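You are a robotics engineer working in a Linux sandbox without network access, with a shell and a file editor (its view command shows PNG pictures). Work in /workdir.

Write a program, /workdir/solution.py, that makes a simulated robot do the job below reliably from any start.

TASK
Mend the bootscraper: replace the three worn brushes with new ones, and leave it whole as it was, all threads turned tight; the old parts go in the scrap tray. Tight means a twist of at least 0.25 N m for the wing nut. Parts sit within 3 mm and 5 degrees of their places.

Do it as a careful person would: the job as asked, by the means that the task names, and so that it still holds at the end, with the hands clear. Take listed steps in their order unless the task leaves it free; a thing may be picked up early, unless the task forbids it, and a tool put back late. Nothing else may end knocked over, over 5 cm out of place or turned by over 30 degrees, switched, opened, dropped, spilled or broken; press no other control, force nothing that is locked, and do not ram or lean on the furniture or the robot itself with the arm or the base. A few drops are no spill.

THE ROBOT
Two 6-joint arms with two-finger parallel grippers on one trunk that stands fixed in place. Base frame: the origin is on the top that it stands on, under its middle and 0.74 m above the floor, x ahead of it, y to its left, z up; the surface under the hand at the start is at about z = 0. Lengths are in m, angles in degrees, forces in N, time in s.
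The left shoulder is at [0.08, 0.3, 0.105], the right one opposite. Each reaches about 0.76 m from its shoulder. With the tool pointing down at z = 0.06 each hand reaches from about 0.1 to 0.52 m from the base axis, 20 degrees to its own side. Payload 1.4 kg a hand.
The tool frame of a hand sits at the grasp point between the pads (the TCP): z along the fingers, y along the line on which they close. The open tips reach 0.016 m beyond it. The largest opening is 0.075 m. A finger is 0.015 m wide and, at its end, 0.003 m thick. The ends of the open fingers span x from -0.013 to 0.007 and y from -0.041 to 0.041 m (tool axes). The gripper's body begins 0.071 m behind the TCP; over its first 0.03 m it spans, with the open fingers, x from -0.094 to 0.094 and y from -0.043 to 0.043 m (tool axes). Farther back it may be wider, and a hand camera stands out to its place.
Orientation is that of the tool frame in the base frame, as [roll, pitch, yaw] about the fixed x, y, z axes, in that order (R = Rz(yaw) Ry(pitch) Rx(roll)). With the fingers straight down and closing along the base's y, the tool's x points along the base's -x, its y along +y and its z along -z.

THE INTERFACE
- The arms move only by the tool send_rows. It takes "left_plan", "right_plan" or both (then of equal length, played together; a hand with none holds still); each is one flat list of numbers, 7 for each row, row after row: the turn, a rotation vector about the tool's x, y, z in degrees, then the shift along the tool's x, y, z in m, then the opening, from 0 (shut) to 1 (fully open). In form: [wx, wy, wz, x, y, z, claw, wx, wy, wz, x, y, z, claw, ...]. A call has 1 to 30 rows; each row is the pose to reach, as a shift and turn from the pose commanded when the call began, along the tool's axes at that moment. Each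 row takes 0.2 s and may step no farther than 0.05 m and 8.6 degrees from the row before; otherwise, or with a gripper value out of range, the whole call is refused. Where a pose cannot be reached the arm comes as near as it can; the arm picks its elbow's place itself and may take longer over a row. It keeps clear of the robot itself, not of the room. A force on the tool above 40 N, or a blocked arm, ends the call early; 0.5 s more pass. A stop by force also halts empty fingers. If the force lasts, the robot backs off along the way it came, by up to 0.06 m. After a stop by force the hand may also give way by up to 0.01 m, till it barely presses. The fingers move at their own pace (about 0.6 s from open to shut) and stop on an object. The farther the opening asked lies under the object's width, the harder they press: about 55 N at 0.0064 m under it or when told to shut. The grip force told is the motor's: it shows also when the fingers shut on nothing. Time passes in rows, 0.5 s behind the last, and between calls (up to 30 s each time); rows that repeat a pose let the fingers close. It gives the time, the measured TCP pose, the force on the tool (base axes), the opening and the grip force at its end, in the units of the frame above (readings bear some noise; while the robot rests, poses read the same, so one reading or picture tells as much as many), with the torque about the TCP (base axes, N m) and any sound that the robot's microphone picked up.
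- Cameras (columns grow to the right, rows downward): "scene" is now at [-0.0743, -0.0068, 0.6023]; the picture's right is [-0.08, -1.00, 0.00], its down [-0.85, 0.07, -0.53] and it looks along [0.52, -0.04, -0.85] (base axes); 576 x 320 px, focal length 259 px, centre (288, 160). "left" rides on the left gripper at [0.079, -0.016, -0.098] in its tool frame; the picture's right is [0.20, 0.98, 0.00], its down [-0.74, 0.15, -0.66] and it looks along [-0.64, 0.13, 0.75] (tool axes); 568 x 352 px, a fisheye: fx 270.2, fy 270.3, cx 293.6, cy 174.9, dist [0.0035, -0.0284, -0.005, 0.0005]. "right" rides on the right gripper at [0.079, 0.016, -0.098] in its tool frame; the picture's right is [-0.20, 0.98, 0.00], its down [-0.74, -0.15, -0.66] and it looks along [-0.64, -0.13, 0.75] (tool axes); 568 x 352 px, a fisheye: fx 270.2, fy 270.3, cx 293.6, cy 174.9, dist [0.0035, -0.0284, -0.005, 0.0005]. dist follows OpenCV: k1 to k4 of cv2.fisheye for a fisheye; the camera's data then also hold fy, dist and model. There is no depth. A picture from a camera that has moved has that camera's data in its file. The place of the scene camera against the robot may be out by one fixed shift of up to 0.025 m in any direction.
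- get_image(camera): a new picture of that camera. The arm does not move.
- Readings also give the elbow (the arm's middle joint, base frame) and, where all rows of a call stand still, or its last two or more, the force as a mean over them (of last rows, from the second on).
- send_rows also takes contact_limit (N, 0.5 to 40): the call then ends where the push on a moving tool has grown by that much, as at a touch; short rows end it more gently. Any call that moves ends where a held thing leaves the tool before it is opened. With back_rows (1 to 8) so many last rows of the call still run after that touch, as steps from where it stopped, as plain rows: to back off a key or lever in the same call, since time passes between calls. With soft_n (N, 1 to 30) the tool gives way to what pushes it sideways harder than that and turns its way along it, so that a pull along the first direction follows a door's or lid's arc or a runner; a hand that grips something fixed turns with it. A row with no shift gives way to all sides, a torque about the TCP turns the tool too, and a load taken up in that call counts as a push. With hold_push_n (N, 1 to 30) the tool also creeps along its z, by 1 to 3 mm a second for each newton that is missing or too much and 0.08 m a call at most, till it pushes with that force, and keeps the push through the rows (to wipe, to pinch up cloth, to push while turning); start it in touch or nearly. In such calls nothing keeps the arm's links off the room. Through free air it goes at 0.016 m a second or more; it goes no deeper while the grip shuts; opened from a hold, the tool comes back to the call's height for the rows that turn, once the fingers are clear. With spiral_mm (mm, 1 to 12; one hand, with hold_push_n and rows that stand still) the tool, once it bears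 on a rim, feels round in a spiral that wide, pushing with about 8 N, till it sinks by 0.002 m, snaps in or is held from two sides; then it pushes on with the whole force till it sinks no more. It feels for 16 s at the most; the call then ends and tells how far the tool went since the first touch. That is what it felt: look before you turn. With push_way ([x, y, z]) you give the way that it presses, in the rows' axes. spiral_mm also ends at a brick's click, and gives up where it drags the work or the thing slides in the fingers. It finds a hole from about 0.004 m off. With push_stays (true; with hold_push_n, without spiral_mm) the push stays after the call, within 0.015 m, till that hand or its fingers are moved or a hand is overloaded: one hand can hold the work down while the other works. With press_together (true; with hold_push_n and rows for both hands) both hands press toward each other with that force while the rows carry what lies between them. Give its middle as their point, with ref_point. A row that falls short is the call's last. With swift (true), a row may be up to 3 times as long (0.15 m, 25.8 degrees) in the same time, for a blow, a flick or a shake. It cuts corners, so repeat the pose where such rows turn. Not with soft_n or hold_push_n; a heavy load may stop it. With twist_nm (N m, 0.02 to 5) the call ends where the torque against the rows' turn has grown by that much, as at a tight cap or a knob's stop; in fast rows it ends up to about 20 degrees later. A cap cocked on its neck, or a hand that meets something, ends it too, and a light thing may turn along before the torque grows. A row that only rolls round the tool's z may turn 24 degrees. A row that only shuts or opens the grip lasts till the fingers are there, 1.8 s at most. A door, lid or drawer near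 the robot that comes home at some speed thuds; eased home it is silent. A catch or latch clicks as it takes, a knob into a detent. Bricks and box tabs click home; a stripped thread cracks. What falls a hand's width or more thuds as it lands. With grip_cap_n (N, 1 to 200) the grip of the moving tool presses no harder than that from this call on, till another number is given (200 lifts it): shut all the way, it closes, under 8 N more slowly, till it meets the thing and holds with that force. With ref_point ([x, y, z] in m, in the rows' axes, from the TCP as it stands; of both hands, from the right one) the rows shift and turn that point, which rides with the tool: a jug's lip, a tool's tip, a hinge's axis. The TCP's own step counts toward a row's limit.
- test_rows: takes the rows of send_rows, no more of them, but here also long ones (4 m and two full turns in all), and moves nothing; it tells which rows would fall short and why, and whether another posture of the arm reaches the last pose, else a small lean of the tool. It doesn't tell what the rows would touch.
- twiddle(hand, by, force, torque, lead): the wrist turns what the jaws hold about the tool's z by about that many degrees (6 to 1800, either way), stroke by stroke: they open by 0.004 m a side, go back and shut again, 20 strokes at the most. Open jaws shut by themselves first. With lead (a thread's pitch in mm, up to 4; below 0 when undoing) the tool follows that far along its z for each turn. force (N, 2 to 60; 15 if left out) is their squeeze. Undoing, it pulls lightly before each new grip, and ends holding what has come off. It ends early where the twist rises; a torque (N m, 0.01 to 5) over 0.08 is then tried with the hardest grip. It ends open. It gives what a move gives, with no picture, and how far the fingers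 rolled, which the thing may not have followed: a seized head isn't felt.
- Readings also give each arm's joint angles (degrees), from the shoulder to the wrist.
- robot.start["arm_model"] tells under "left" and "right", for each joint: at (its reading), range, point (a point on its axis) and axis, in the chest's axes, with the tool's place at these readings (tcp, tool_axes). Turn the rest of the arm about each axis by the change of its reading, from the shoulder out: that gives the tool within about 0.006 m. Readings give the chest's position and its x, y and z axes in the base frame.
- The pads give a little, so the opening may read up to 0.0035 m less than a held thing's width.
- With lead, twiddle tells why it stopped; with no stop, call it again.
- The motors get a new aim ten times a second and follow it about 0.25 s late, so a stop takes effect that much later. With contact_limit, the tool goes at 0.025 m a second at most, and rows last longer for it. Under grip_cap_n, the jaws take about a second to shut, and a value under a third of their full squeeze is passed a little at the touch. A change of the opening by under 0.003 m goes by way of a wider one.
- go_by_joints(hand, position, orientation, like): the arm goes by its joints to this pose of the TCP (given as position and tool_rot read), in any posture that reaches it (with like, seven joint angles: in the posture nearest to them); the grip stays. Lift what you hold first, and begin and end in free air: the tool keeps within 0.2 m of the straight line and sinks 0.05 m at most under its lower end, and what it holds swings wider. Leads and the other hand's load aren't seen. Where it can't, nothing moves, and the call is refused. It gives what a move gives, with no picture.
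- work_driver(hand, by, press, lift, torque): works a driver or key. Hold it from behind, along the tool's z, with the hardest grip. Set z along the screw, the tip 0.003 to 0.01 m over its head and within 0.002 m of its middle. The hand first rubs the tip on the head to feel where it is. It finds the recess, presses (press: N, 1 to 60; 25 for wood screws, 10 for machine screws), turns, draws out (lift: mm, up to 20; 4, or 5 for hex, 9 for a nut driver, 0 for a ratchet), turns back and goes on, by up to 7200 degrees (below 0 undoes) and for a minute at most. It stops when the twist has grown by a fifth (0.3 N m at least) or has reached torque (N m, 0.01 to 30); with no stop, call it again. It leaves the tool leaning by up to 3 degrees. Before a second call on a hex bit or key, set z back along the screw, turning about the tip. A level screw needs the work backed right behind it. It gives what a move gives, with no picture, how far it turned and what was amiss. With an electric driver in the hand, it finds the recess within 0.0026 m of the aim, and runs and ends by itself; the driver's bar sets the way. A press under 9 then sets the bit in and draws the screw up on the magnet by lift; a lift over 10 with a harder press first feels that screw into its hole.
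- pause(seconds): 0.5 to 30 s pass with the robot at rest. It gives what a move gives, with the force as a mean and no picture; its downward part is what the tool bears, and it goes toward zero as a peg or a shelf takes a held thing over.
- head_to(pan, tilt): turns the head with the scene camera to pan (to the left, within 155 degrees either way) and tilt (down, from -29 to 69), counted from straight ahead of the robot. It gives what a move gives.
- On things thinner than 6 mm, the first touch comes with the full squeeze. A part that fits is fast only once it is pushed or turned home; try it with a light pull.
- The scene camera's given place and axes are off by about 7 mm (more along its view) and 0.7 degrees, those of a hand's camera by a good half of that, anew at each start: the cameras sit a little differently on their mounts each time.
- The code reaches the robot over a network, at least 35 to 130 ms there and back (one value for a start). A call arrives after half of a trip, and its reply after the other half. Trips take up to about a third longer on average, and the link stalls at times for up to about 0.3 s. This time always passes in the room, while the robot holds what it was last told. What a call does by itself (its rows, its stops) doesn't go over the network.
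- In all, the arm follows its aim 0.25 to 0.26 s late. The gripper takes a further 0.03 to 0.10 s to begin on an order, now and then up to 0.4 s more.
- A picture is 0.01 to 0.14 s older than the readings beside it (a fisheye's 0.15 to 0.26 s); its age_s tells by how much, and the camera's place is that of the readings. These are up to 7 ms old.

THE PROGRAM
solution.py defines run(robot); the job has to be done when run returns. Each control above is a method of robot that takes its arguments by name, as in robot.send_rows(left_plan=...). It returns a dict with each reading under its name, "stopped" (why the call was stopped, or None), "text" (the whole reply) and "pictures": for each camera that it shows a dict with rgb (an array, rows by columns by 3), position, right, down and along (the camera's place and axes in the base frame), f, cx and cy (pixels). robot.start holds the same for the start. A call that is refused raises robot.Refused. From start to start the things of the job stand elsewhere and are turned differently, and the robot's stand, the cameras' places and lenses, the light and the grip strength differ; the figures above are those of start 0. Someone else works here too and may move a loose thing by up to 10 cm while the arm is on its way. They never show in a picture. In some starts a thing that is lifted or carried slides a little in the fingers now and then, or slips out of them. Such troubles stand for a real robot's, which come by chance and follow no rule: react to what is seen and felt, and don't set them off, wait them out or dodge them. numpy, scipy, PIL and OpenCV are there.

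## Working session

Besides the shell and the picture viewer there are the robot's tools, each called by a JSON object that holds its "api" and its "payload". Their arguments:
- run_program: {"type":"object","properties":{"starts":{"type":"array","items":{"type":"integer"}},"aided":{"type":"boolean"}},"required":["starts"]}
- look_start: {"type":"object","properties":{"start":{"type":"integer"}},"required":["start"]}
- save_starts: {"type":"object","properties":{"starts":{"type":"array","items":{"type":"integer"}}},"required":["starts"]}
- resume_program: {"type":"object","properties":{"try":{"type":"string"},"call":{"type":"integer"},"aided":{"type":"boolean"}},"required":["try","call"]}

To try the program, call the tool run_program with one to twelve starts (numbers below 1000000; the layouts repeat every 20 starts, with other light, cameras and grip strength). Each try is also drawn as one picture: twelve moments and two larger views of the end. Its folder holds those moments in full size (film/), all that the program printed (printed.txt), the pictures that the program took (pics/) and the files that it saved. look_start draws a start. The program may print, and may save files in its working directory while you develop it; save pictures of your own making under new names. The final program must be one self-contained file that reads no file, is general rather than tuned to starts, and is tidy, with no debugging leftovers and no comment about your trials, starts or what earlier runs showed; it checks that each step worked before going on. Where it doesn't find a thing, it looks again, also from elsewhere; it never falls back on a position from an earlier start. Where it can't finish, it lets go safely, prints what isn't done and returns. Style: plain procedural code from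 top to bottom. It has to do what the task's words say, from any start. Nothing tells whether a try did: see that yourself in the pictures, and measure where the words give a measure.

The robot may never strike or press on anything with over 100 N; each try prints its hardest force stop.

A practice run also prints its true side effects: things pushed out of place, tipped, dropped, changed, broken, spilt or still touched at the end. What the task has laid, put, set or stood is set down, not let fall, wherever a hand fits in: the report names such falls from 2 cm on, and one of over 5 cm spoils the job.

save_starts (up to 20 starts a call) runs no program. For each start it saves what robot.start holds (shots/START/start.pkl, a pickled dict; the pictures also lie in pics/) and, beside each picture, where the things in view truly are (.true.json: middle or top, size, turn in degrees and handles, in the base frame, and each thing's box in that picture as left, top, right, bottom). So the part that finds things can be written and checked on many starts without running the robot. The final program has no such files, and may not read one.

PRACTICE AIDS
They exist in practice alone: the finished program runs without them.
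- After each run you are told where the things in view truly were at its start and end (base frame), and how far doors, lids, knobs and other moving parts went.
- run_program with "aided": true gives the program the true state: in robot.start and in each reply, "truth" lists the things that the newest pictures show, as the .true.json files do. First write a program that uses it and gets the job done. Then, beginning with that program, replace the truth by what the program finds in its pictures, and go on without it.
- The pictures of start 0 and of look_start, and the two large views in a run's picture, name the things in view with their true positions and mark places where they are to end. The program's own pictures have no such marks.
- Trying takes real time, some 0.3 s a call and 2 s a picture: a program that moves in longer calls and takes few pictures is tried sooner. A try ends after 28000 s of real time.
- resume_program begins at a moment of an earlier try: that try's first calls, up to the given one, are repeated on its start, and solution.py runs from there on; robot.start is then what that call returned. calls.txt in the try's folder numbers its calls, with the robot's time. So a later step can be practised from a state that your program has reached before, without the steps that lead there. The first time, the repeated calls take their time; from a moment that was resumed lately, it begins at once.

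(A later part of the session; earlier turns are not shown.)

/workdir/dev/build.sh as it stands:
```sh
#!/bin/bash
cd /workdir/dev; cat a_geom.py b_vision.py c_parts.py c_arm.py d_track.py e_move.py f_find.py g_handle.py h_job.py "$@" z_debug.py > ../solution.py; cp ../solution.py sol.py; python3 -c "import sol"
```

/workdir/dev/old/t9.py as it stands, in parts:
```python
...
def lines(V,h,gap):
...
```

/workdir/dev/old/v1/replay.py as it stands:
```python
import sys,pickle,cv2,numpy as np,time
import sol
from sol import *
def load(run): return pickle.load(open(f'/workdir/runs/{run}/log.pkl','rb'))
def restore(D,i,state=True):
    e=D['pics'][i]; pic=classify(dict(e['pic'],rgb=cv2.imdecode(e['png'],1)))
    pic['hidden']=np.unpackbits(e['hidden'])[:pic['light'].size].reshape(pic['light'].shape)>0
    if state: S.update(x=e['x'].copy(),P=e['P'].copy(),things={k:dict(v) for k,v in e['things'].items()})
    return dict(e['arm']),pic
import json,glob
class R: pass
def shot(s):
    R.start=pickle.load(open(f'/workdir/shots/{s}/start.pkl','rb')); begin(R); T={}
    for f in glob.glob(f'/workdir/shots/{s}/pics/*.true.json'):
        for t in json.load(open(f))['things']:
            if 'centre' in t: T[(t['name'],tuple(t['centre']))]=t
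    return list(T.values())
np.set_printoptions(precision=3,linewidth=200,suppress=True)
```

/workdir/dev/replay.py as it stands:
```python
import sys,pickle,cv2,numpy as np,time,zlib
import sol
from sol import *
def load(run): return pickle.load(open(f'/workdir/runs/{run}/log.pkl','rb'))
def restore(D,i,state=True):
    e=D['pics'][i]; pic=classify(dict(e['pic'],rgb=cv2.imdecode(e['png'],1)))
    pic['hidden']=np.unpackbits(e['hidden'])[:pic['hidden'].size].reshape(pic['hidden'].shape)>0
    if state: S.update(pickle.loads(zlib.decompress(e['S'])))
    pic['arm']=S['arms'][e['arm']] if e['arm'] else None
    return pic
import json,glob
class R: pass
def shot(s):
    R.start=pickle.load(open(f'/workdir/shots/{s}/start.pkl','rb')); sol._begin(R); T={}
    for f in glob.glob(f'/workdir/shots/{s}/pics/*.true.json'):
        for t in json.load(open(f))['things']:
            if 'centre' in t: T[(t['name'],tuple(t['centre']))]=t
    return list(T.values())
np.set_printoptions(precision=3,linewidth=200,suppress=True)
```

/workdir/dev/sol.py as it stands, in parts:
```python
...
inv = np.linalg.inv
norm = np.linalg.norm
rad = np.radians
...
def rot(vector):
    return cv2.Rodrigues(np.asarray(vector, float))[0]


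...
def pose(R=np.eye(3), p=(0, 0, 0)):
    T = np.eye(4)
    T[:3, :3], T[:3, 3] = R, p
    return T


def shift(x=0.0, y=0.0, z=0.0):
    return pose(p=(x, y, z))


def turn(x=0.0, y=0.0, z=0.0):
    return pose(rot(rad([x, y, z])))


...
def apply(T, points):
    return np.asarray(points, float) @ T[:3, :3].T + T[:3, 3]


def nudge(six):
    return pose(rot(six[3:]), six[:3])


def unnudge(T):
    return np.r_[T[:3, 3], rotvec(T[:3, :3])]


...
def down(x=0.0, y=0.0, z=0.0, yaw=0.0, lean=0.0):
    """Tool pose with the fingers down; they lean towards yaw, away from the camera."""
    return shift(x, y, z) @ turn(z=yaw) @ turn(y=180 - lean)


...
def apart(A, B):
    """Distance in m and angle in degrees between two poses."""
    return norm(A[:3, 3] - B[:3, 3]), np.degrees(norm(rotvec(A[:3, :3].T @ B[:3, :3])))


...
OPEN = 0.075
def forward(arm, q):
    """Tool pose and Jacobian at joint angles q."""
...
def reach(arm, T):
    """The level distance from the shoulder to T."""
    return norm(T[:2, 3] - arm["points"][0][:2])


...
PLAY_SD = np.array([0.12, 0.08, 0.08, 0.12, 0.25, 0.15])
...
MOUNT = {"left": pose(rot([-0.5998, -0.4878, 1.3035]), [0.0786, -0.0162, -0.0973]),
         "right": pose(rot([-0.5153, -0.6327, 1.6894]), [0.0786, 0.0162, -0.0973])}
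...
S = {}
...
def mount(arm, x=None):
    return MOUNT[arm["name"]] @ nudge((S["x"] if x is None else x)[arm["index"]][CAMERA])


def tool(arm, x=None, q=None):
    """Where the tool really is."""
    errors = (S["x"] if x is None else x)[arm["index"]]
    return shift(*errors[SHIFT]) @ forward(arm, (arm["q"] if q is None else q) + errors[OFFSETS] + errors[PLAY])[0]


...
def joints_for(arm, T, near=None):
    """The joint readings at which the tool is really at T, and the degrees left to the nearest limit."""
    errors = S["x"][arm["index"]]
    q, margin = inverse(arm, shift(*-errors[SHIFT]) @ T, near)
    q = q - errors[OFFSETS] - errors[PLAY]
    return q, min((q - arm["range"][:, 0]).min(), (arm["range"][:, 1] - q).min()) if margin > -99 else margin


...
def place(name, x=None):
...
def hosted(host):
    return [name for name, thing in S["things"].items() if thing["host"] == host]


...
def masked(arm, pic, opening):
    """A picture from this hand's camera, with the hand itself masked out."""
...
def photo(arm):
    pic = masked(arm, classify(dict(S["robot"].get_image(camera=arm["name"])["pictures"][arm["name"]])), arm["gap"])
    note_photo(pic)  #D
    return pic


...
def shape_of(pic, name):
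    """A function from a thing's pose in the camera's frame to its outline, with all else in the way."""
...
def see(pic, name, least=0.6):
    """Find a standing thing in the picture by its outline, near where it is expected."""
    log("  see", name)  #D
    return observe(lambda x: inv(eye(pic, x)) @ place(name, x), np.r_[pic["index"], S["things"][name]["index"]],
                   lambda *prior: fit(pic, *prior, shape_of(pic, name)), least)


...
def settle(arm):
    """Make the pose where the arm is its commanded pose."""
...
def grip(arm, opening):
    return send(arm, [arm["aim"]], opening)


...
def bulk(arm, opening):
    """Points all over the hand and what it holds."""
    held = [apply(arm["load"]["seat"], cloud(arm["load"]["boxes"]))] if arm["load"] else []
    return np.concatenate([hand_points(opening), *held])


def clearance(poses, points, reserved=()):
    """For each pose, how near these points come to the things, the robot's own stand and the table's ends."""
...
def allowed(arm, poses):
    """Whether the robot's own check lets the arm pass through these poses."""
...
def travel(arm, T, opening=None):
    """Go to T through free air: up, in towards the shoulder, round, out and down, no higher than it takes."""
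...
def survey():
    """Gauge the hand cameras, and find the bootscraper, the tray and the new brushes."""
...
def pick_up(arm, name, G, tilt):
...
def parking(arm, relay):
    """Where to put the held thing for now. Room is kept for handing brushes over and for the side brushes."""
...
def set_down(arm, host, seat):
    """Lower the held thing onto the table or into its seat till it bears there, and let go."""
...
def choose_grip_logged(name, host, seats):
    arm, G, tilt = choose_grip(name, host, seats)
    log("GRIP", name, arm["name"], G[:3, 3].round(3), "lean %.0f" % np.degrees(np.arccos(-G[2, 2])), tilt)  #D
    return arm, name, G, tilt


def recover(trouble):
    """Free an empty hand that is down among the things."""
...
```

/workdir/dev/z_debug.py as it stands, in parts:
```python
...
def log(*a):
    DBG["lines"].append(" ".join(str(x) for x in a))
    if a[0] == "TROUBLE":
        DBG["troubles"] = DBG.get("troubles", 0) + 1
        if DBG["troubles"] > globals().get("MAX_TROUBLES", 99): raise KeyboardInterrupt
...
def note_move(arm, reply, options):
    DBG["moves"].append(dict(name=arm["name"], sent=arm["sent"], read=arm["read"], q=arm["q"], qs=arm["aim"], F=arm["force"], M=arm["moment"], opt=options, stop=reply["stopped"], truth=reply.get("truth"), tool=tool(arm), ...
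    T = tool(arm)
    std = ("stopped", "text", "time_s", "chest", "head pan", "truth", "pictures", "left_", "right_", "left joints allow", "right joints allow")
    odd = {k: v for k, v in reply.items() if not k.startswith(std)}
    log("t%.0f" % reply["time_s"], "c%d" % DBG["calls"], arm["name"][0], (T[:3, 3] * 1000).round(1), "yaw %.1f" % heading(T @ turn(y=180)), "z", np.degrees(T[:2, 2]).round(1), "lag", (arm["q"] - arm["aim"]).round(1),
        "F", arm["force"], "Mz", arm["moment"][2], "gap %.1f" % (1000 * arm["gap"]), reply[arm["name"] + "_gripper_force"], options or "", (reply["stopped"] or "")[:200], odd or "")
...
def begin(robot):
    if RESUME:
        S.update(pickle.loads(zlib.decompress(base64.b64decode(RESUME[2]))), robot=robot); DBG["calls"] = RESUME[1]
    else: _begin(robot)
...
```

```bash
cd /workdir/dev; cat > t_batch.py <<'EOF'
from replay import *
from scipy.optimize import least_squares
import collections
obs=pickle.load(open('/tmp/c1.pkl','rb'))+pickle.load(open('/tmp/c2.pkl','rb'))
groups=collections.defaultdict(list)
for o in obs: groups[(o['run'].split('_')[1],o['arm'])].append(o)
def torques(m,q,load):
    # rough gravity torque: upper arm, forearm, hand
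    T=m['chest']; fr=[]; lines=[]
    for axis,point,angle in zip(m['axes'],m['points'],rad(q-m['at'])):
        lines.append((T[:3,:3]@axis,apply(T,point))); R=rot(axis*angle); T=T@pose(R,point-R@point)
    E=T@m['tool']; P=[p for _,p in lines]
    masses=[(1,(P[1]+P[2])/2,1.2),(2,(P[2]+P[3])/2,1.0),(3,P[4],.5),(5,apply(E,(0,0,-.1)),.8),(5,E[:3,3],load/9.81)]
    return np.array([sum(np.cross(c-p,[0,0,-9.81*w])@a for k,c,w in masses if k>=j) for j,(a,p) in enumerate(lines)])
def run(g,extra,verbose=False):
    m=g[0]['model']; tq=[torques(m,o['q'],o['load']) for o in g]; tm=np.mean(tq,0); qm=np.mean([o['q'] for o in g],0)
    sd=np.r_[1,1,1,3,3,3,.012,.012,.005,[.0005]*3,[.003]*3]; mu=np.r_[np.zeros(9),g[-1]['cam']]
    ex={'flex':np.array([.5,.5,1,1,1]),'scale':np.full(6,.03),'tilt':np.full(2,.01),'tool':np.r_[[.005]*3,.03,.03],'len':np.full(2,.005),'harm':np.full(12,1.5),'axes':np.full(12,.01)}
    sl={}; 
    for k in extra: sl[k]=slice(len(sd),len(sd)+len(ex[k])); sd=np.r_[sd,ex[k]]; mu=np.r_[mu,0*ex[k]]
    def cam(p,o,t):
        q=o['q']+p[:6]; mm=m
        if 'flex' in sl: q=q+np.r_[0,p[sl['flex']]]*(t-tm)
        if 'scale' in sl: q=q+p[sl['scale']]*(o['q']-qm)
        if 'harm' in sl: h=p[sl['harm']]; q=q+h[:6]*np.sin(rad(o['q']-qm))+h[6:]*(1-np.cos(rad(o['q']-qm)))
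        if 'len' in sl:
            P=m['points'].copy(); d1=(P[2]-P[1])/norm(P[2]-P[1])*p[sl['len']][0]; d2=(P[3]-P[2])/norm(P[3]-P[2])*p[sl['len']][1]
            P[2:]+=d1; P[3:]+=d2; mm=dict(m,points=P,tool=shift(*d1+d2)@m['tool'])
        if 'axes' in sl:
            A=m['axes'].copy(); h=p[sl['axes']].reshape(6,2)
            for j in range(6):
                u=np.linalg.svd(A[j][None])[2][1:]; A[j]=A[j]+h[j]@u; A[j]/=norm(A[j])
            mm=dict(mm,axes=A)
        T=shift(*p[6:9])@forward(mm,q)[0]
        if 'tilt' in sl: T=pose(rot([*p[sl['tilt']],0]))@T
        if 'tool' in sl: T=T@nudge(np.r_[p[sl['tool']],0])
        return T@MOUNT[m['name']]@nudge(p[9:15])
    Ls=[]
    for o,t in zip(g,tq):
        p=mu.copy(); p[:9]=o['x'][[0,1,2,3,4,5,12,13,14]]; B=inv(cam(p,o,t))@o['W']; J=[]
        for j in range(6):
            pp=p.copy(); pp[j]+=PLAY_SD[j]; J.append(unnudge(inv(B)@inv(cam(pp,o,t))@o['W']))
        J=np.array(J).T; Ls.append(inv(np.linalg.cholesky(o['cov']+J@J.T+np.diag(np.r_[.0004,.0004,.0002,.001,.001,.005 if o['name']!='base' else .002]**2))))
    def res(p,raw=False):
        r=[unnudge(inv(inv(cam(p,o,t))@o['W'])@o['T']) for o,t in zip(g,tq)]
        if raw: return np.array(r)
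        return np.r_[np.concatenate([L@x for L,x in zip(Ls,r)]),(p-mu)/sd]
    p0=mu.copy(); p0[:9]=g[-1]['x'][[0,1,2,3,4,5,12,13,14]]
    s=least_squares(res,p0,x_scale=sd,max_nfev=6)
    if verbose:
        print(s.x[:6].round(1),(1000*s.x[6:9]).round(1),{k:s.x[v].round(4) for k,v in sl.items()})
        if verbose>1:
          for o,r,t in zip(g,res(s.x,True),tq): print(o['i'],o['name'][:11],o['n'],o['q'].round(),(1000*r[:3]).round(1),np.degrees(r[3:]).round(1),'sd',(1000*np.sqrt(np.diag(o['cov'])[:3])).round(1))
    return 2*s.cost
if __name__=='__main__':
  for key,g in groups.items():
    if len(g)<12: continue
    print(key,len(g),{'+'.join(e):round(run(g,e)) for e in ([],['flex'],['scale'],['tilt'],['tool'],['len'],['harm'],['axes'])},flush=True)
EOF
python3 t_batch.py
```

```text
('start0', 'right') 51 {'': 344, 'flex': 264, 'scale': 224, 'tilt': 242, 'tool': 329, 'len': 290, 'harm': 193, 'axes': 208}
('start17', 'right') 22 {'': 131, 'flex': 111, 'scale': 89, 'tilt': 131, 'tool': 118, 'len': 131, 'harm': 83, 'axes': 118}
('start17', 'left') 19 {'': 134, 'flex': 123, 'scale': 105, 'tilt': 133, 'tool': 127, 'len': 125, 'harm': 99, 'axes': 117}
('start2', 'left') 14 {'': 126, 'flex': 114, 'scale': 80, 'tilt': 121, 'tool': 115, 'len': 124, 'harm': 68, 'axes': 108}
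('start15', 'right') 22 {'': 316, 'flex': 293, 'scale': 195, 'tilt': 289, 'tool': 303, 'len': 304, 'harm': 167, 'axes': 224}
('start3', 'left') 23 {'': 240, 'flex': 167, 'scale': 128, 'tilt': 181, 'tool': 202, 'len': 214, 'harm': 115, 'axes': 162}
('start4', 'left') 18 {'': 85, 'flex': 59, 'scale': 55, 'tilt': 84, 'tool': 74, 'len': 72, 'harm': 54, 'axes': 69}
('start5', 'right') 22 {'': 64, 'flex': 53, 'scale': 51, 'tilt': 58, 'tool': 59, 'len': 61, 'harm': 48, 'axes': 55}
```

```bash
cd /workdir/dev; cat > t_b2.py <<'EOF'
from t_batch import *
for key,g in groups.items():
    if len(g)<12: continue
    print(key,len(g),round(run(g,['scale'],1)),round(run(g,['scale','flex'],1)),round(run(g,['scale','flex','harm'],0)),round(run(g,['scale','flex','harm','axes','tool','len'],0)))
EOF
python3 t_b2.py
```

```text
[ 1.8 -0.4 -1.7  3.2  3.8 -5.2] [  5.6   4.5 -11.7] {'scale': array([ 0.002,  0.028,  0.01 , -0.014, -0.023, -0.003])}
[ 1.8 -0.3 -1.1  2.5  3.9 -5.2] [ 4.8  4.4 -8.3] {'scale': array([ 0.   ,  0.037,  0.011, -0.002, -0.019, -0.003]), 'flex': array([-0.071, -0.355,  0.872,  0.571, -0.323])}
('start0', 'right') 51 224 208 185 145
[ 0.4 -0.1 -0.5  0.3  0.4 -0.9] [ 0.6 -0.1 -1.3] {'scale': array([ 0.001,  0.006, -0.001, -0.022, -0.038, -0.006])}
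[ 0.5  0.2 -0.3 -0.1  0.4 -0.8] [-0.1 -1.   0.7] {'scale': array([ 0.001,  0.008,  0.006, -0.007, -0.03 , -0.006]), 'flex': array([-0.003,  0.078,  0.58 , -0.538,  0.074])}
('start17', 'right') 22 89 83 77 67
[ 0.4 -0.5 -0.1  1.3  1.1  0.2] [ 6.  -3.9 -3.7] {'scale': array([ 0.018,  0.001, -0.003, -0.014, -0.016, -0.006])}
[ 0.2 -0.4 -0.1  1.3  1.  -0. ] [ 4.8 -4.6 -3.1] {'scale': array([ 0.02 , -0.003,  0.004,  0.016, -0.004, -0.005]), 'flex': array([ 0.086,  0.246,  0.799, -0.592,  0.026])}
('start17', 'left') 19 105 99 94 83
[ 0.   0.9 -0.8  2.1 -0.4  0.7] [6.7 1.9 0.2] {'scale': array([-0.013, -0.004, -0.01 , -0.018, -0.019, -0.01 ])}
[-0.   0.8 -0.7  2.1 -0.5  0.7] [6.5 1.8 0.4] {'scale': array([-0.011, -0.018, -0.002, -0.004, -0.012, -0.01 ]), 'flex': array([ 0.21 , -0.016,  0.419, -0.388, -0.045])}
('start2', 'left') 14 80 77 65 52
[ 0.7 -0.6 -0.3  0.4  0.8 -1.9] [ 0.8 -0.8 -4.7] {'scale': array([-0.001,  0.016,  0.003, -0.028, -0.04 , -0.01 ])}
[ 0.7 -0.5 -0.2  0.2  0.9 -1.9] [ 0.7 -0.9 -3.7] {'scale': array([-0.002, -0.018,  0.008, -0.016, -0.038, -0.01 ]), 'flex': array([ 0.311, -0.316,  0.774,  0.231, -0.192])}
('start15', 'right') 22 195 189 149 123
[-0.2 -0.6 -0.4  3.2 -1.5  7.5] [11.5  7.2 -5.7] {'scale': array([-0.003,  0.027,  0.001, -0.029, -0.035, -0.005])}
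[-0.3 -0.7 -0.4  3.3 -1.5  7.5] [11.9  7.  -6.3] {'scale': array([-0.002,  0.003,  0.003, -0.028, -0.036, -0.005]), 'flex': array([ 0.222, -0.053,  0.096, -0.469, -0.062])}
('start3', 'left') 23 128 124 109 93
[ 0.7 -0.9 -0.  -0.3  2.3  1.1] [-2.2 -3.  -3.5] {'scale': array([ 0.001,  0.012, -0.002, -0.022, -0.008,  0.003])}
[ 0.7 -0.9 -0.1 -0.3  2.3  1.1] [-2.2 -2.9 -3.5] {'scale': array([ 0.001, -0.006,  0.   , -0.015, -0.005,  0.003]), 'flex': array([0.157, 0.186, 0.152, 0.169, 0.342])}
('start4', 'left') 18 55 52 50 37
[ 0.5 -0.3  0.1 -3.5  0.2  1.9] [-12.4  -3.1   1.5] {'scale': array([-0.002,  0.01 , -0.002, -0.016, -0.019, -0.003])}
[ 0.3 -0.3  0.1 -3.5  0.2  1.7] [-12.8  -1.8   1.7] {'scale': array([-0.002,  0.002,  0.001, -0.005, -0.006, -0.003]), 'flex': array([ 0.159,  0.216,  0.344, -0.198,  0.063])}
('start5', 'right') 22 51 47 43 39
```

```bash
cd /workdir/dev; cat > t_b3.py <<'EOF'
from t_batch import *
g=[o for o in groups[('start0','right')] if o['run'][2]=='8']
print(run(g,[],2)); print(run(g,['scale'],2))
EOF
python3 t_b3.py
```

```text
[ 1.5  0.6 -0.8  1.5  3.8 -5.4] [ 1.6  4.3 -2.5] {}
5 base 283 [16. 17. 85. 86. 89. -0.] [-3.1 -0.4 -0.5] [-0.2  1.   0.6] sd [0.2 0.2 0.5]
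6 base 203 [ 15.  14.  85.  78.  77. -69.] [ 0.9 -0.5 -0.5] [ 0.4  0.5 -0.2] sd [0.5 0.3 0.4]
7 base 68 [11. 14. 92. 73. 96. 93.] [ 1.2 -2.2 -1.1] [ 0.2  0.2 -0.4] sd [1.2 1.  1.4]
8 base 70 [11. 14. 92. 73. 96. 93.] [-0.  -1.7 -1. ] [ 0.2  0.3 -0.2] sd [1.2 1.  1.4]
9 base 71 [11. 14. 92. 73. 96. 93.] [ 0.2 -1.5 -0.8] [ 0.1  0.3 -0.3] sd [1.2 1.1 1.4]
10 base 70 [11. 14. 91. 74. 96. 93.] [-0.1 -1.4 -1. ] [ 0.2  0.4 -0.2] sd [1.2 1.1 1.4]
11 base 71 [11. 14. 91. 74. 96. 93.] [ 1.2 -1.2 -1.5] [ 0.1  0.2 -0.5] sd [1.1 1.1 1.4]
13 base 186 [ -2.  14.  98.  76.  91. -25.] [-3.8  0.3 -3.5] [-0.3  1.1  0.3] sd [0.2 0.6 0.7]
14 base 130 [16. 10. 95. 60. 91. 22.] [-0.2  0.6 -0.8] [-0.3  0.1  0. ] sd [1.1 0.3 0.5]
16 base 245 [53. 35. 58. 85. 79. 48.] [-0.5  1.1  1.1] [0.3 0.6 0.1] sd [0.8 0.2 1.4]
16 new brush 3 82 [53. 35. 58. 85. 79. 48.] [-1.8 -0.6  3.3] [-0.3  0.6  0.3] sd [1.1 1.3 2.3]
17 base 80 [ 42.  41.  44.  86.  79. -41.] [-0.  -0.2  1.9] [-0.2  0.6 -0.2] sd [0.8 1.2 1.6]
18 base 168 [39. 39. 55. 85. 97. 93.] [ 0.2 -0.5  0.9] [-0.1 -0.2 -0.6] sd [0.3 0.4 0.9]
21 base 170 [39. 39. 54. 86. 97. 93.] [-0.7 -2.3  1.4] [-0.3  0.2 -0.6] sd [0.3 0.5 1.1]
22 base 123 [ 34. -15. 133.  54.  92.  39.] [-0.7 -0.2  2.6] [-0.2  1.   1. ] sd [1.9 2.  1.4]
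23 base 249 [47. 50. 40. 83. 76. 84.] [-2.1  0.8  0.7] [0.5 0.3 0. ] sd [0.2 1.1 1.4]
23 new brush 1 67 [47. 50. 40. 83. 76. 84.] [-2.2  3.2  2.9] [-0.4  0.2  0.2] sd [1.2 2.6 3.2]
23 new brush 3 52 [47. 50. 40. 83. 76. 84.] [-1.3 -1.3  0.8] [-0.1 -0.2  0.3] sd [0.6 0.6 3.2]
24 base 144 [39. 30. 67. 71. 96. 45.] [1.3 0.2 0.4] [ 0.5 -0.  -0.5] sd [0.4 0.3 0.9]
26 base 166 [ 44.   2. 109.  75.  93. -38.] [0.2 2.2 0.3] [0.3 0.4 0.5] sd [0.5 0.2 1.2]
30 base 90 [ 40.  15.  93.  77.  94. -43.] [0.1 2.2 0.2] [-0.1  0.3  0.2] sd [0.5 0.3 1.8]
31 base 52 [ 33.  24.  85.  64.  78. -50.] [ 0.2 -0.3 -1.2] [-0.3  0.1  0.2] sd [1.4 5.  1.6]
34 base 129 [ 38.  11.  98.  76.  94. -45.] [0.3 1.3 0.6] [-0.   0.6  0.1] sd [0.2 0.2 0.9]
35 base 106 [ 26.  35.  68.  71.  77. -57.] [ 1.3 -0.6 -0. ] [ 0.2  0.  -0.1] sd [1.  5.  0.8]
44 new brush 2 64 [ 71.  10. 106.  54.  83. -14.] [ 1.4 -1.2 -0.6] [ 0.2 -0.2 -0.4] sd [5.  0.4 5. ]
45 base 124 [ 37.  11.  95.  80.  94. -46.] [ 0.  -1.7 -0.2] [-0.1 -0.   0.1] sd [0.6 0.4 1.8]
46 base 54 [ 25.  34.  73.  66.  76. -58.] [-0.2 -0.4 -0.7] [-0.2 -0.   0.3] sd [1.5 5.  1.3]
47 base 121 [ 25.  35.  68.  71.  75. -58.] [ 0.4 -0.2  1.4] [ 0.1  0.1 -0.2] sd [1.  5.  0.9]
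52 new brush 3 61 [ 73.  14. 101.  55.  83. -12.] [ 1.7 -1.6 -0.5] [ 0.2 -0.2 -0.6] sd [5.  0.4 5. ]
54 new brush 3 57 [ 72.  14. 100.  55.  83. -13.] [ 1.8 -1.1 -0.5] [ 0.2 -0.2 -0.2] sd [5.  0.4 5. ]
55 base 175 [ 34.  21.  82.  86.  90. -18.] [-1.4 -0.6  0.3] [0.2 0.3 0.3] sd [0.2 0.5 1. ]
56 base 53 [ 36.  18.  96.  59.  79. -46.] [ 0.1  0.1 -0.2] [-0.3 -0.1  0.4] sd [1.7 5.  4.7]
57 base 177 [ 34.  21.  82.  85.  91. -19.] [-1.  -0.2  1.2] [0.1 0.3 0.2] sd [0.2 0.5 1. ]
58 base 53 [ 36.  18.  97.  58.  79. -46.] [-0.1  0.1 -0.1] [-0.3 -0.1  0.3] sd [1.6 5.  4.8]
59 base 54 [ 33.  25.  83.  66.  78. -50.] [-0.1 -0.  -0.1] [-0.3 -0.   0.2] sd [1.4 5.  1.6]
220.19177127251513
[ 1.8 -0.3 -1.4  2.9  3.8 -5.1] [ 5.1  4.2 -9.7] {'scale': array([ 0.   ,  0.026,  0.008, -0.014, -0.024, -0.002])}
5 base 283 [16. 17. 85. 86. 89. -0.] [-2.1  0.5  0.1] [-0.1  0.6  0.6] sd [0.2 0.2 0.5]
6 base 203 [ 15.  14.  85.  78.  77. -69.] [ 0.9 -0.9 -0. ] [ 0.3  0.2 -0.3] sd [0.5 0.3 0.4]
7 base 68 [11. 14. 92. 73. 96. 93.] [ 0.7 -0.9 -0.2] [ 0.4  0.  -0.2] sd [1.2 1.  1.4]
8 base 70 [11. 14. 92. 73. 96. 93.] [-0.5 -0.3 -0. ] [0.4 0.1 0. ] sd [1.2 1.  1.4]
9 base 71 [11. 14. 92. 73. 96. 93.] [-0.3 -0.1  0.2] [ 0.4  0.1 -0.1] sd [1.2 1.1 1.4]
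10 base 70 [11. 14. 91. 74. 96. 93.] [-0.6 -0.1  0.1] [0.4 0.2 0. ] sd [1.2 1.1 1.4]
11 base 71 [11. 14. 91. 74. 96. 93.] [ 0.8  0.2 -0.5] [ 0.4 -0.  -0.3] sd [1.1 1.1 1.4]
13 base 186 [ -2.  14.  98.  76.  91. -25.] [-2.6  2.  -3.2] [-0.3  0.9  0.2] sd [0.2 0.6 0.7]
14 base 130 [16. 10. 95. 60. 91. 22.] [-1.4  1.4  0.2] [-0.1 -0.1  0.1] sd [1.1 0.3 0.5]
16 base 245 [53. 35. 58. 85. 79. 48.] [ 1.2 -0.1  1. ] [0.3 0.3 0.2] sd [0.8 0.2 1.4]
16 new brush 3 82 [53. 35. 58. 85. 79. 48.] [-0.4  0.4  2.9] [-0.1  0.6  0.4] sd [1.1 1.3 2.3]
17 base 80 [ 42.  41.  44.  86.  79. -41.] [ 0.3 -0.7  0.8] [-0.3  0.5 -0.2] sd [0.8 1.2 1.6]
18 base 168 [39. 39. 55. 85. 97. 93.] [ 0.5  0.2 -0.4] [ 0.1 -0.1 -0.4] sd [0.3 0.4 0.9]
21 base 170 [39. 39. 54. 86. 97. 93.] [-0.3 -1.6  0.1] [-0.1  0.2 -0.4] sd [0.3 0.5 1.1]
22 base 123 [ 34. -15. 133.  54.  92.  39.] [-1.3 -1.1  2.4] [0.2 0.7 1.2] sd [1.9 2.  1.4]
23 base 249 [47. 50. 40. 83. 76. 84.] [-0.5 -0.4 -1. ] [0.1 0.2 0.2] sd [0.2 1.1 1.4]
23 new brush 1 67 [47. 50. 40. 83. 76. 84.] [-1.2  2.7 -0.4] [-0.6 -0.1  0.4] sd [1.2 2.6 3.2]
23 new brush 3 52 [47. 50. 40. 83. 76. 84.] [ 0.  -0.6 -2.8] [-0.  -0.5  0.4] sd [0.6 0.6 3.2]
24 base 144 [39. 30. 67. 71. 96. 45.] [0.7 0.4 0. ] [ 0.7  0.1 -0.3] sd [0.4 0.3 0.9]
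26 base 166 [ 44.   2. 109.  75.  93. -38.] [0.2 1.3 0.9] [0.8 0.2 0.4] sd [0.5 0.2 1.2]
30 base 90 [ 40.  15.  93.  77.  94. -43.] [0.1 2.2 0.5] [0.2 0.2 0.2] sd [0.5 0.3 1.8]
31 base 52 [ 33.  24.  85.  64.  78. -50.] [-0.2 -1.3 -1.1] [-0.5  0.1  0.1] sd [1.4 5.  1.6]
34 base 129 [ 38.  11.  98.  76.  94. -45.] [0.2 1.2 1.1] [ 0.3  0.4 -0. ] sd [0.2 0.2 0.9]
35 base 106 [ 26.  35.  68.  71.  77. -57.] [ 1.2 -0.7 -0.6] [-0.1  0.1 -0.2] sd [1.  5.  0.8]
44 new brush 2 64 [ 71.  10. 106.  54.  83. -14.] [ 5.  -0.6 -0.5] [ 0.2 -0.3 -0.4] sd [5.  0.4 5. ]
45 base 124 [ 37.  11.  95.  80.  94. -46.] [ 0.1 -1.6  0.5] [ 0.2 -0.2  0. ] sd [0.6 0.4 1.8]
46 base 54 [ 25.  34.  73.  66.  76. -58.] [-0.4 -0.6 -1.3] [-0.5  0.1  0.2] sd [1.5 5.  1.3]
47 base 121 [ 25.  35.  68.  71.  75. -58.] [ 0.4 -0.3  0.8] [-0.2  0.1 -0.3] sd [1.  5.  0.9]
52 new brush 3 61 [ 73.  14. 101.  55.  83. -12.] [ 5.3 -1.  -0.3] [ 0.2 -0.3 -0.6] sd [5.  0.4 5. ]
54 new brush 3 57 [ 72.  14. 100.  55.  83. -13.] [ 5.3 -0.5 -0.3] [ 0.2 -0.3 -0.2] sd [5.  0.4 5. ]
55 base 175 [ 34.  21.  82.  86.  90. -18.] [-0.7 -0.2  0.7] [0.4 0.1 0.3] sd [0.2 0.5 1. ]
56 base 53 [ 36.  18.  96.  59.  79. -46.] [-0.3 -1.3 -0.1] [-0.5 -0.   0.4] sd [1.7 5.  4.7]
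57 base 177 [ 34.  21.  82.  85.  91. -19.] [-0.3  0.2  1.5] [0.4 0.  0.2] sd [0.2 0.5 1. ]
58 base 53 [ 36.  18.  97.  58.  79. -46.] [-0.6 -1.3 -0. ] [-0.5 -0.   0.2] sd [1.6 5.  4.8]
59 base 54 [ 33.  25.  83.  66.  78. -50.] [-0.4 -0.9 -0. ] [-0.5 -0.   0.1] sd [1.4 5.  1.6]
156.09038655244134
```

```bash
cd /workdir/dev; sed -i 's/std = ("stopped", "text",/std = ("stopped", "stops so far", "text",/' z_debug.py; cat > x6.py <<'EOF'
STEPS=()
def run(robot):
    begin(robot); survey()
    arm=S["arms"]["left"]; rng=np.random.default_rng(1)
    def wander(n,look):
        k=0
        while k<n:
            if look:
                B=place("base")[:2,3]; a=rng.uniform(0,360); d=rng.uniform(.05,.2); p=B+d*np.array([np.cos(rad(a)),np.sin(rad(a))])
                T=down(*p,rng.uniform(.08,.2),a+180+rng.uniform(-30,30),rng.uniform(-20,25))@turn(x=rng.uniform(-15,15))
            else:
                out=rng.uniform(-85,30); T=shift(.06,.3)@turn(z=out)@down(rng.uniform(.17,.47),0,rng.uniform(.07,.2),rng.uniform(-90,90),rng.uniform(-20,30))@turn(x=rng.uniform(-15,15))
            q,m=joints_for(arm,T); pts=bulk(arm,arm["gap"])
            if m<3 or clearance([T],pts)[0]<.03 or apply(T,pts)[:,2].min()<.025 or apply(T,pts)[:,0].max()>place("base")[0,3]+.11 or reach(arm,T)<.16: continue
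            if apart(T,tool(arm))[0]>.16 or apart(T,tool(arm))[1]>70: continue
            if look and len(shape_of(dict(masked(arm,S["robot"].start["pictures"]["left"],arm["gap"]),q=q),"base")(inv(T@mount(arm))@place("base"))[0])<170: continue
            if not allowed(arm,[T]): continue
            try: travel(arm,T)
            except Trouble as t: log("TROUBLE",t); settle(arm); continue
            if look: see(photo(arm),"base",.75)
            k+=1
    name=min([n for n in hosted(None) if n.startswith("new")],key=lambda n:abs(reach(arm,place(n))-.26))
    for _ in range(3):
        try: pick_up(*choose_grip_logged(name,None,[])); break
        except Trouble as t: recover(t)
    arm=S["arms"][S["things"][name]["host"]]
    wander(70,False)
    set_down(arm,None,parking(arm,False))
    grip(arm,OPEN); travel(arm,down(.22,.25,.14,-20))
    wander(45,True)
EOF
./build.sh x6.py
```

```text
(no output)
```

{"api": "run_program", "payload": {"starts": [2,9,12,4], "aided": true}}

```text
start 2: the program ran to its end; ended at 286 s after 316 calls; force stops 0; side effects: none; picture: runs/009_start2/film.png
truly, at the start (base frame, m): green sole brush middle [0.251, 0.257, 0.019], turned -167.0 degrees; green sole brush middle [0.418, 0.327, 0.019], turned -93.0 degrees; green sole brush middle [0.485, 0.283, 0.019], turned -89.0 degrees; black side brush middle [0.385, 0.078, 0.054], turned 90.0 degrees; black side brush middle [0.385, -0.093, 0.054], turned -90.0 degrees; wing nut middle [0.385, 0.094, 0.097], turned -90.0 degrees; wing nut middle [0.385, -0.109, 0.097], turned -90.0 degrees; worn brush middle [0.323, -0.008, 0.027], turned -90.0 degrees; worn brush middle [0.385, -0.008, 0.027], turned -90.0 degrees; worn brush middle [0.447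, -0.008, 0.027], turned -90.0 degrees; scrap top [0.395, -0.308, 0.004], turned -90.0 degrees; scrap tray middle [0.395, -0.308, 0.018], turned -90.0 degrees; bootscraper base middle [0.385, -0.008, 0.05], turned -90.0 degrees; leaflet middle [0.631, -0.003, 0.133], turned -93.0 degrees
truly, at the end (base frame, m): green sole brush middle [0.297, 0.3, 0.019], turned -90.0 degrees; green sole brush middle [0.418, 0.327, 0.019], turned -93.0 degrees; green sole brush middle [0.485, 0.283, 0.019], turned -89.0 degrees; black side brush middle [0.385, 0.078, 0.054], turned 90.0 degrees; black side brush middle [0.385, -0.093, 0.054], turned -90.0 degrees; wing nut middle [0.385, 0.094, 0.097], turned -90.0 degrees; wing nut middle [0.385, -0.109, 0.097], turned -90.0 degrees; worn brush middle [0.323, -0.008, 0.027], turned -90.0 degrees; worn brush middle [0.385, -0.008, 0.027], turned -90.0 degrees; worn brush middle [0.447, -0.008, 0.027], turned -90.0 degrees; scrap top [0.395, -0.308, 0.004], turned -90.0 degrees; bootscraper base middle [0.385, -0.008, 0.05], turned -90.0 degrees; scrap tray middle [0.395, -0.308, 0.018], turned -90.0 degrees; leaflet middle [0.631, -0.003, 0.133], turned -93.0 degrees; table tennis ball middle [0.115, -0.788, 0.028], turned 90.0 degrees; drinks bottle middle [0.38, -0.798, 0.077], turned -90.0 degrees
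Trying again: the fingers did not get down beside the new brush 2

start 9: the program crashed; ended at 49 s after 31 calls; force stops 0; side effects: none; picture: runs/009_start9/film.png
truly, at the start (base frame, m): green sole brush middle [0.247, 0.24, 0.019], turned -34.0 degrees; green sole brush middle [0.392, 0.241, 0.019], turned -85.0 degrees; green sole brush middle [0.539, 0.33, 0.019], turned -97.0 degrees; black side brush middle [0.385, 0.078, 0.054], turned 90.0 degrees; black side brush middle [0.385, -0.093, 0.054], turned -90.0 degrees; wing nut middle [0.385, 0.094, 0.097], turned -90.0 degrees; wing nut middle [0.385, -0.109, 0.097], turned -90.0 degrees; worn brush middle [0.323, -0.008, 0.027], turned -90.0 degrees; worn brush middle [0.385, -0.008, 0.027], turned -90.0 degrees; worn brush middle [0.447, -0.008, 0.027], turned -90.0 degrees; scrap top [0.395, -0.308, 0.004], turned -90.0 degrees; scrap tray middle [0.395, -0.308, 0.018], turned -90.0 degrees; bootscraper base middle [0.385, -0.008, 0.05], turned -90.0 degrees; leaflet middle [0.646, -0.028, 0.133], turned -91.0 degrees
truly, at the end (base frame, m): green sole brush middle [0.247, 0.24, 0.019], turned -34.0 degrees; green sole brush middle [0.392, 0.241, 0.019], turned -85.0 degrees; green sole brush middle [0.539, 0.33, 0.019], turned -97.0 degrees; black side brush middle [0.385, 0.078, 0.054], turned 90.0 degrees; black side brush middle [0.385, -0.093, 0.054], turned -90.0 degrees; wing nut middle [0.385, 0.094, 0.097], turned -90.0 degrees; wing nut middle [0.385, -0.109, 0.097], turned -90.0 degrees; worn brush middle [0.323, -0.008, 0.027], turned -90.0 degrees; worn brush middle [0.385, -0.008, 0.027], turned -90.0 degrees; worn brush middle [0.447, -0.008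, 0.027], turned -90.0 degrees; scrap top [0.395, -0.308, 0.004], turned -90.0 degrees; scrap tray middle [0.395, -0.308, 0.018], turned -90.0 degrees; table tennis ball middle [0.115, -0.788, 0.028], turned 90.0 degrees; drinks bottle middle [0.38, -0.798, 0.077], turned -90.0 degrees; kit caddy middle [0.28, -0.842, 0.023], turned -90.0 degrees; table tennis ball middle [0.115, -0.858, 0.028], turned 90.0 degrees
Trying again: the new brush 3 was not at its place
Trying again: the new brush 3 was not at its place
Trying again: the new brush 3 was not at its place
Traceback (most recent call last):
  File "solution.py", line 1472, in run
    _run(Counted(robot))
    ~~~~^^^^^^^^^^^^^^^^
  File "solution.py", line 1398, in run
    arm=S["arms"][S["things"][name]["host"]]
        ~~~~~~~~~^^^^^^^^^^^^^^^^^^^^^^^^^^^
KeyError: None

start 12: the program ran to its end; ended at 296 s after 306 calls; force stops 0; side effects: none; picture: runs/009_start12/film.png
truly, at the start (base frame, m): green sole brush middle [0.276, 0.435, 0.019], turned 142.0 degrees; green sole brush middle [0.405, 0.388, 0.019], turned -91.0 degrees; green sole brush middle [0.529, 0.359, 0.019], turned 59.0 degrees; black side brush middle [0.385, 0.178, 0.054], turned 90.0 degrees; black side brush middle [0.385, 0.007, 0.054], turned -90.0 degrees; wing nut middle [0.385, 0.194, 0.097], turned -90.0 degrees; wing nut middle [0.385, -0.009, 0.097], turned -90.0 degrees; worn brush middle [0.323, 0.092, 0.027], turned -90.0 degrees; worn brush middle [0.385, 0.092, 0.027], turned -90.0 degrees; worn brush middle [0.447, 0.092, 0.027], turned -90.0 degrees; scrap top [0.395, -0.208, 0.004], turned -90.0 degrees; scrap tray middle [0.395, -0.208, 0.018], turned -90.0 degrees; bootscraper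 base middle [0.385, 0.092, 0.05], turned -90.0 degrees; leaflet middle [0.641, 0.016, 0.133], turned -88.0 degrees; drinks bottle middle [0.38, -0.698, 0.077], turned -90.0 degrees
truly, at the end (base frame, m): green sole brush middle [0.228, 0.461, 0.019], turned -46.0 degrees; green sole brush middle [0.405, 0.388, 0.019], turned -91.0 degrees; green sole brush middle [0.529, 0.359, 0.019], turned 59.0 degrees; black side brush middle [0.385, 0.178, 0.054], turned 90.0 degrees; black side brush middle [0.385, 0.007, 0.054], turned -90.0 degrees; wing nut middle [0.385, 0.194, 0.097], turned -90.0 degrees; wing nut middle [0.385, -0.009, 0.097], turned -90.0 degrees; worn brush middle [0.323, 0.092, 0.027], turned -90.0 degrees; worn brush middle [0.385, 0.092, 0.027], turned -90.0 degrees; worn brush middle [0.447, 0.092, 0.027], turned -90.0 degrees; scrap top [0.395, -0.208, 0.004], turned -90.0 degrees; bootscraper base middle [0.385, 0.092, 0.05], turned -90.0 degrees; scrap tray middle [0.395, -0.208, 0.018], turned -90.0 degrees; leaflet middle [0.641, 0.016, 0.133], turned -88.0 degrees; table tennis ball middle [0.115, -0.688, 0.028], turned 90.0 degrees; drinks bottle middle [0.38, -0.698, 0.077], turned -90.0 degrees

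start 4: the program ran to its end; ended at 289 s after 313 calls; force stops 0; side effects: none; picture: runs/009_start4/film.png
truly, at the start (base frame, m): green sole brush middle [0.244, 0.413, 0.019], turned 123.0 degrees; green sole brush middle [0.405, 0.352, 0.019], turned -87.0 degrees; green sole brush middle [0.552, 0.445, 0.019], turned 90.0 degrees; black side brush middle [0.385, 0.178, 0.054], turned 90.0 degrees; black side brush middle [0.385, 0.007, 0.054], turned -90.0 degrees; wing nut middle [0.385, 0.194, 0.097], turned -90.0 degrees; wing nut middle [0.385, -0.009, 0.097], turned -90.0 degrees; worn brush middle [0.323, 0.092, 0.027], turned -90.0 degrees; worn brush middle [0.385, 0.092, 0.027], turned -90.0 degrees; worn brush middle [0.447, 0.092, 0.027], turned -90.0 degrees; scrap top [0.395, -0.208, 0.004], turned -90.0 degrees; scrap tray middle [0.395, -0.208, 0.018], turned -90.0 degrees; bootscraper base middle [0.385, 0.092, 0.05], turned -90.0 degrees; leaflet middle [0.628, 0.105, 0.133], turned -92.0 degrees; drinks bottle middle [0.38, -0.698, 0.077], turned -90.0 degrees
truly, at the end (base frame, m): green sole brush middle [0.231, 0.449, 0.019], turned -89.0 degrees; green sole brush middle [0.405, 0.352, 0.019], turned -87.0 degrees; green sole brush middle [0.552, 0.445, 0.019], turned 90.0 degrees; black side brush middle [0.385, 0.178, 0.054], turned 90.0 degrees; black side brush middle [0.385, 0.007, 0.054], turned -90.0 degrees; wing nut middle [0.385, 0.194, 0.097], turned -90.0 degrees; wing nut middle [0.385, -0.009, 0.097], turned -90.0 degrees; worn brush middle [0.323, 0.092, 0.027], turned -90.0 degrees; worn brush middle [0.385, 0.092, 0.027], turned -90.0 degrees; worn brush middle [0.447, 0.092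, 0.027], turned -90.0 degrees; scrap top [0.395, -0.208, 0.004], turned -90.0 degrees; bootscraper base middle [0.385, 0.092, 0.05], turned -90.0 degrees; scrap tray middle [0.395, -0.208, 0.018], turned -90.0 degrees; leaflet middle [0.628, 0.105, 0.133], turned -92.0 degrees; table tennis ball middle [0.115, -0.688, 0.028], turned 90.0 degrees; drinks bottle middle [0.38, -0.698, 0.077], turned -90.0 degrees
Trying again: the new brush 3 was not at its place
```

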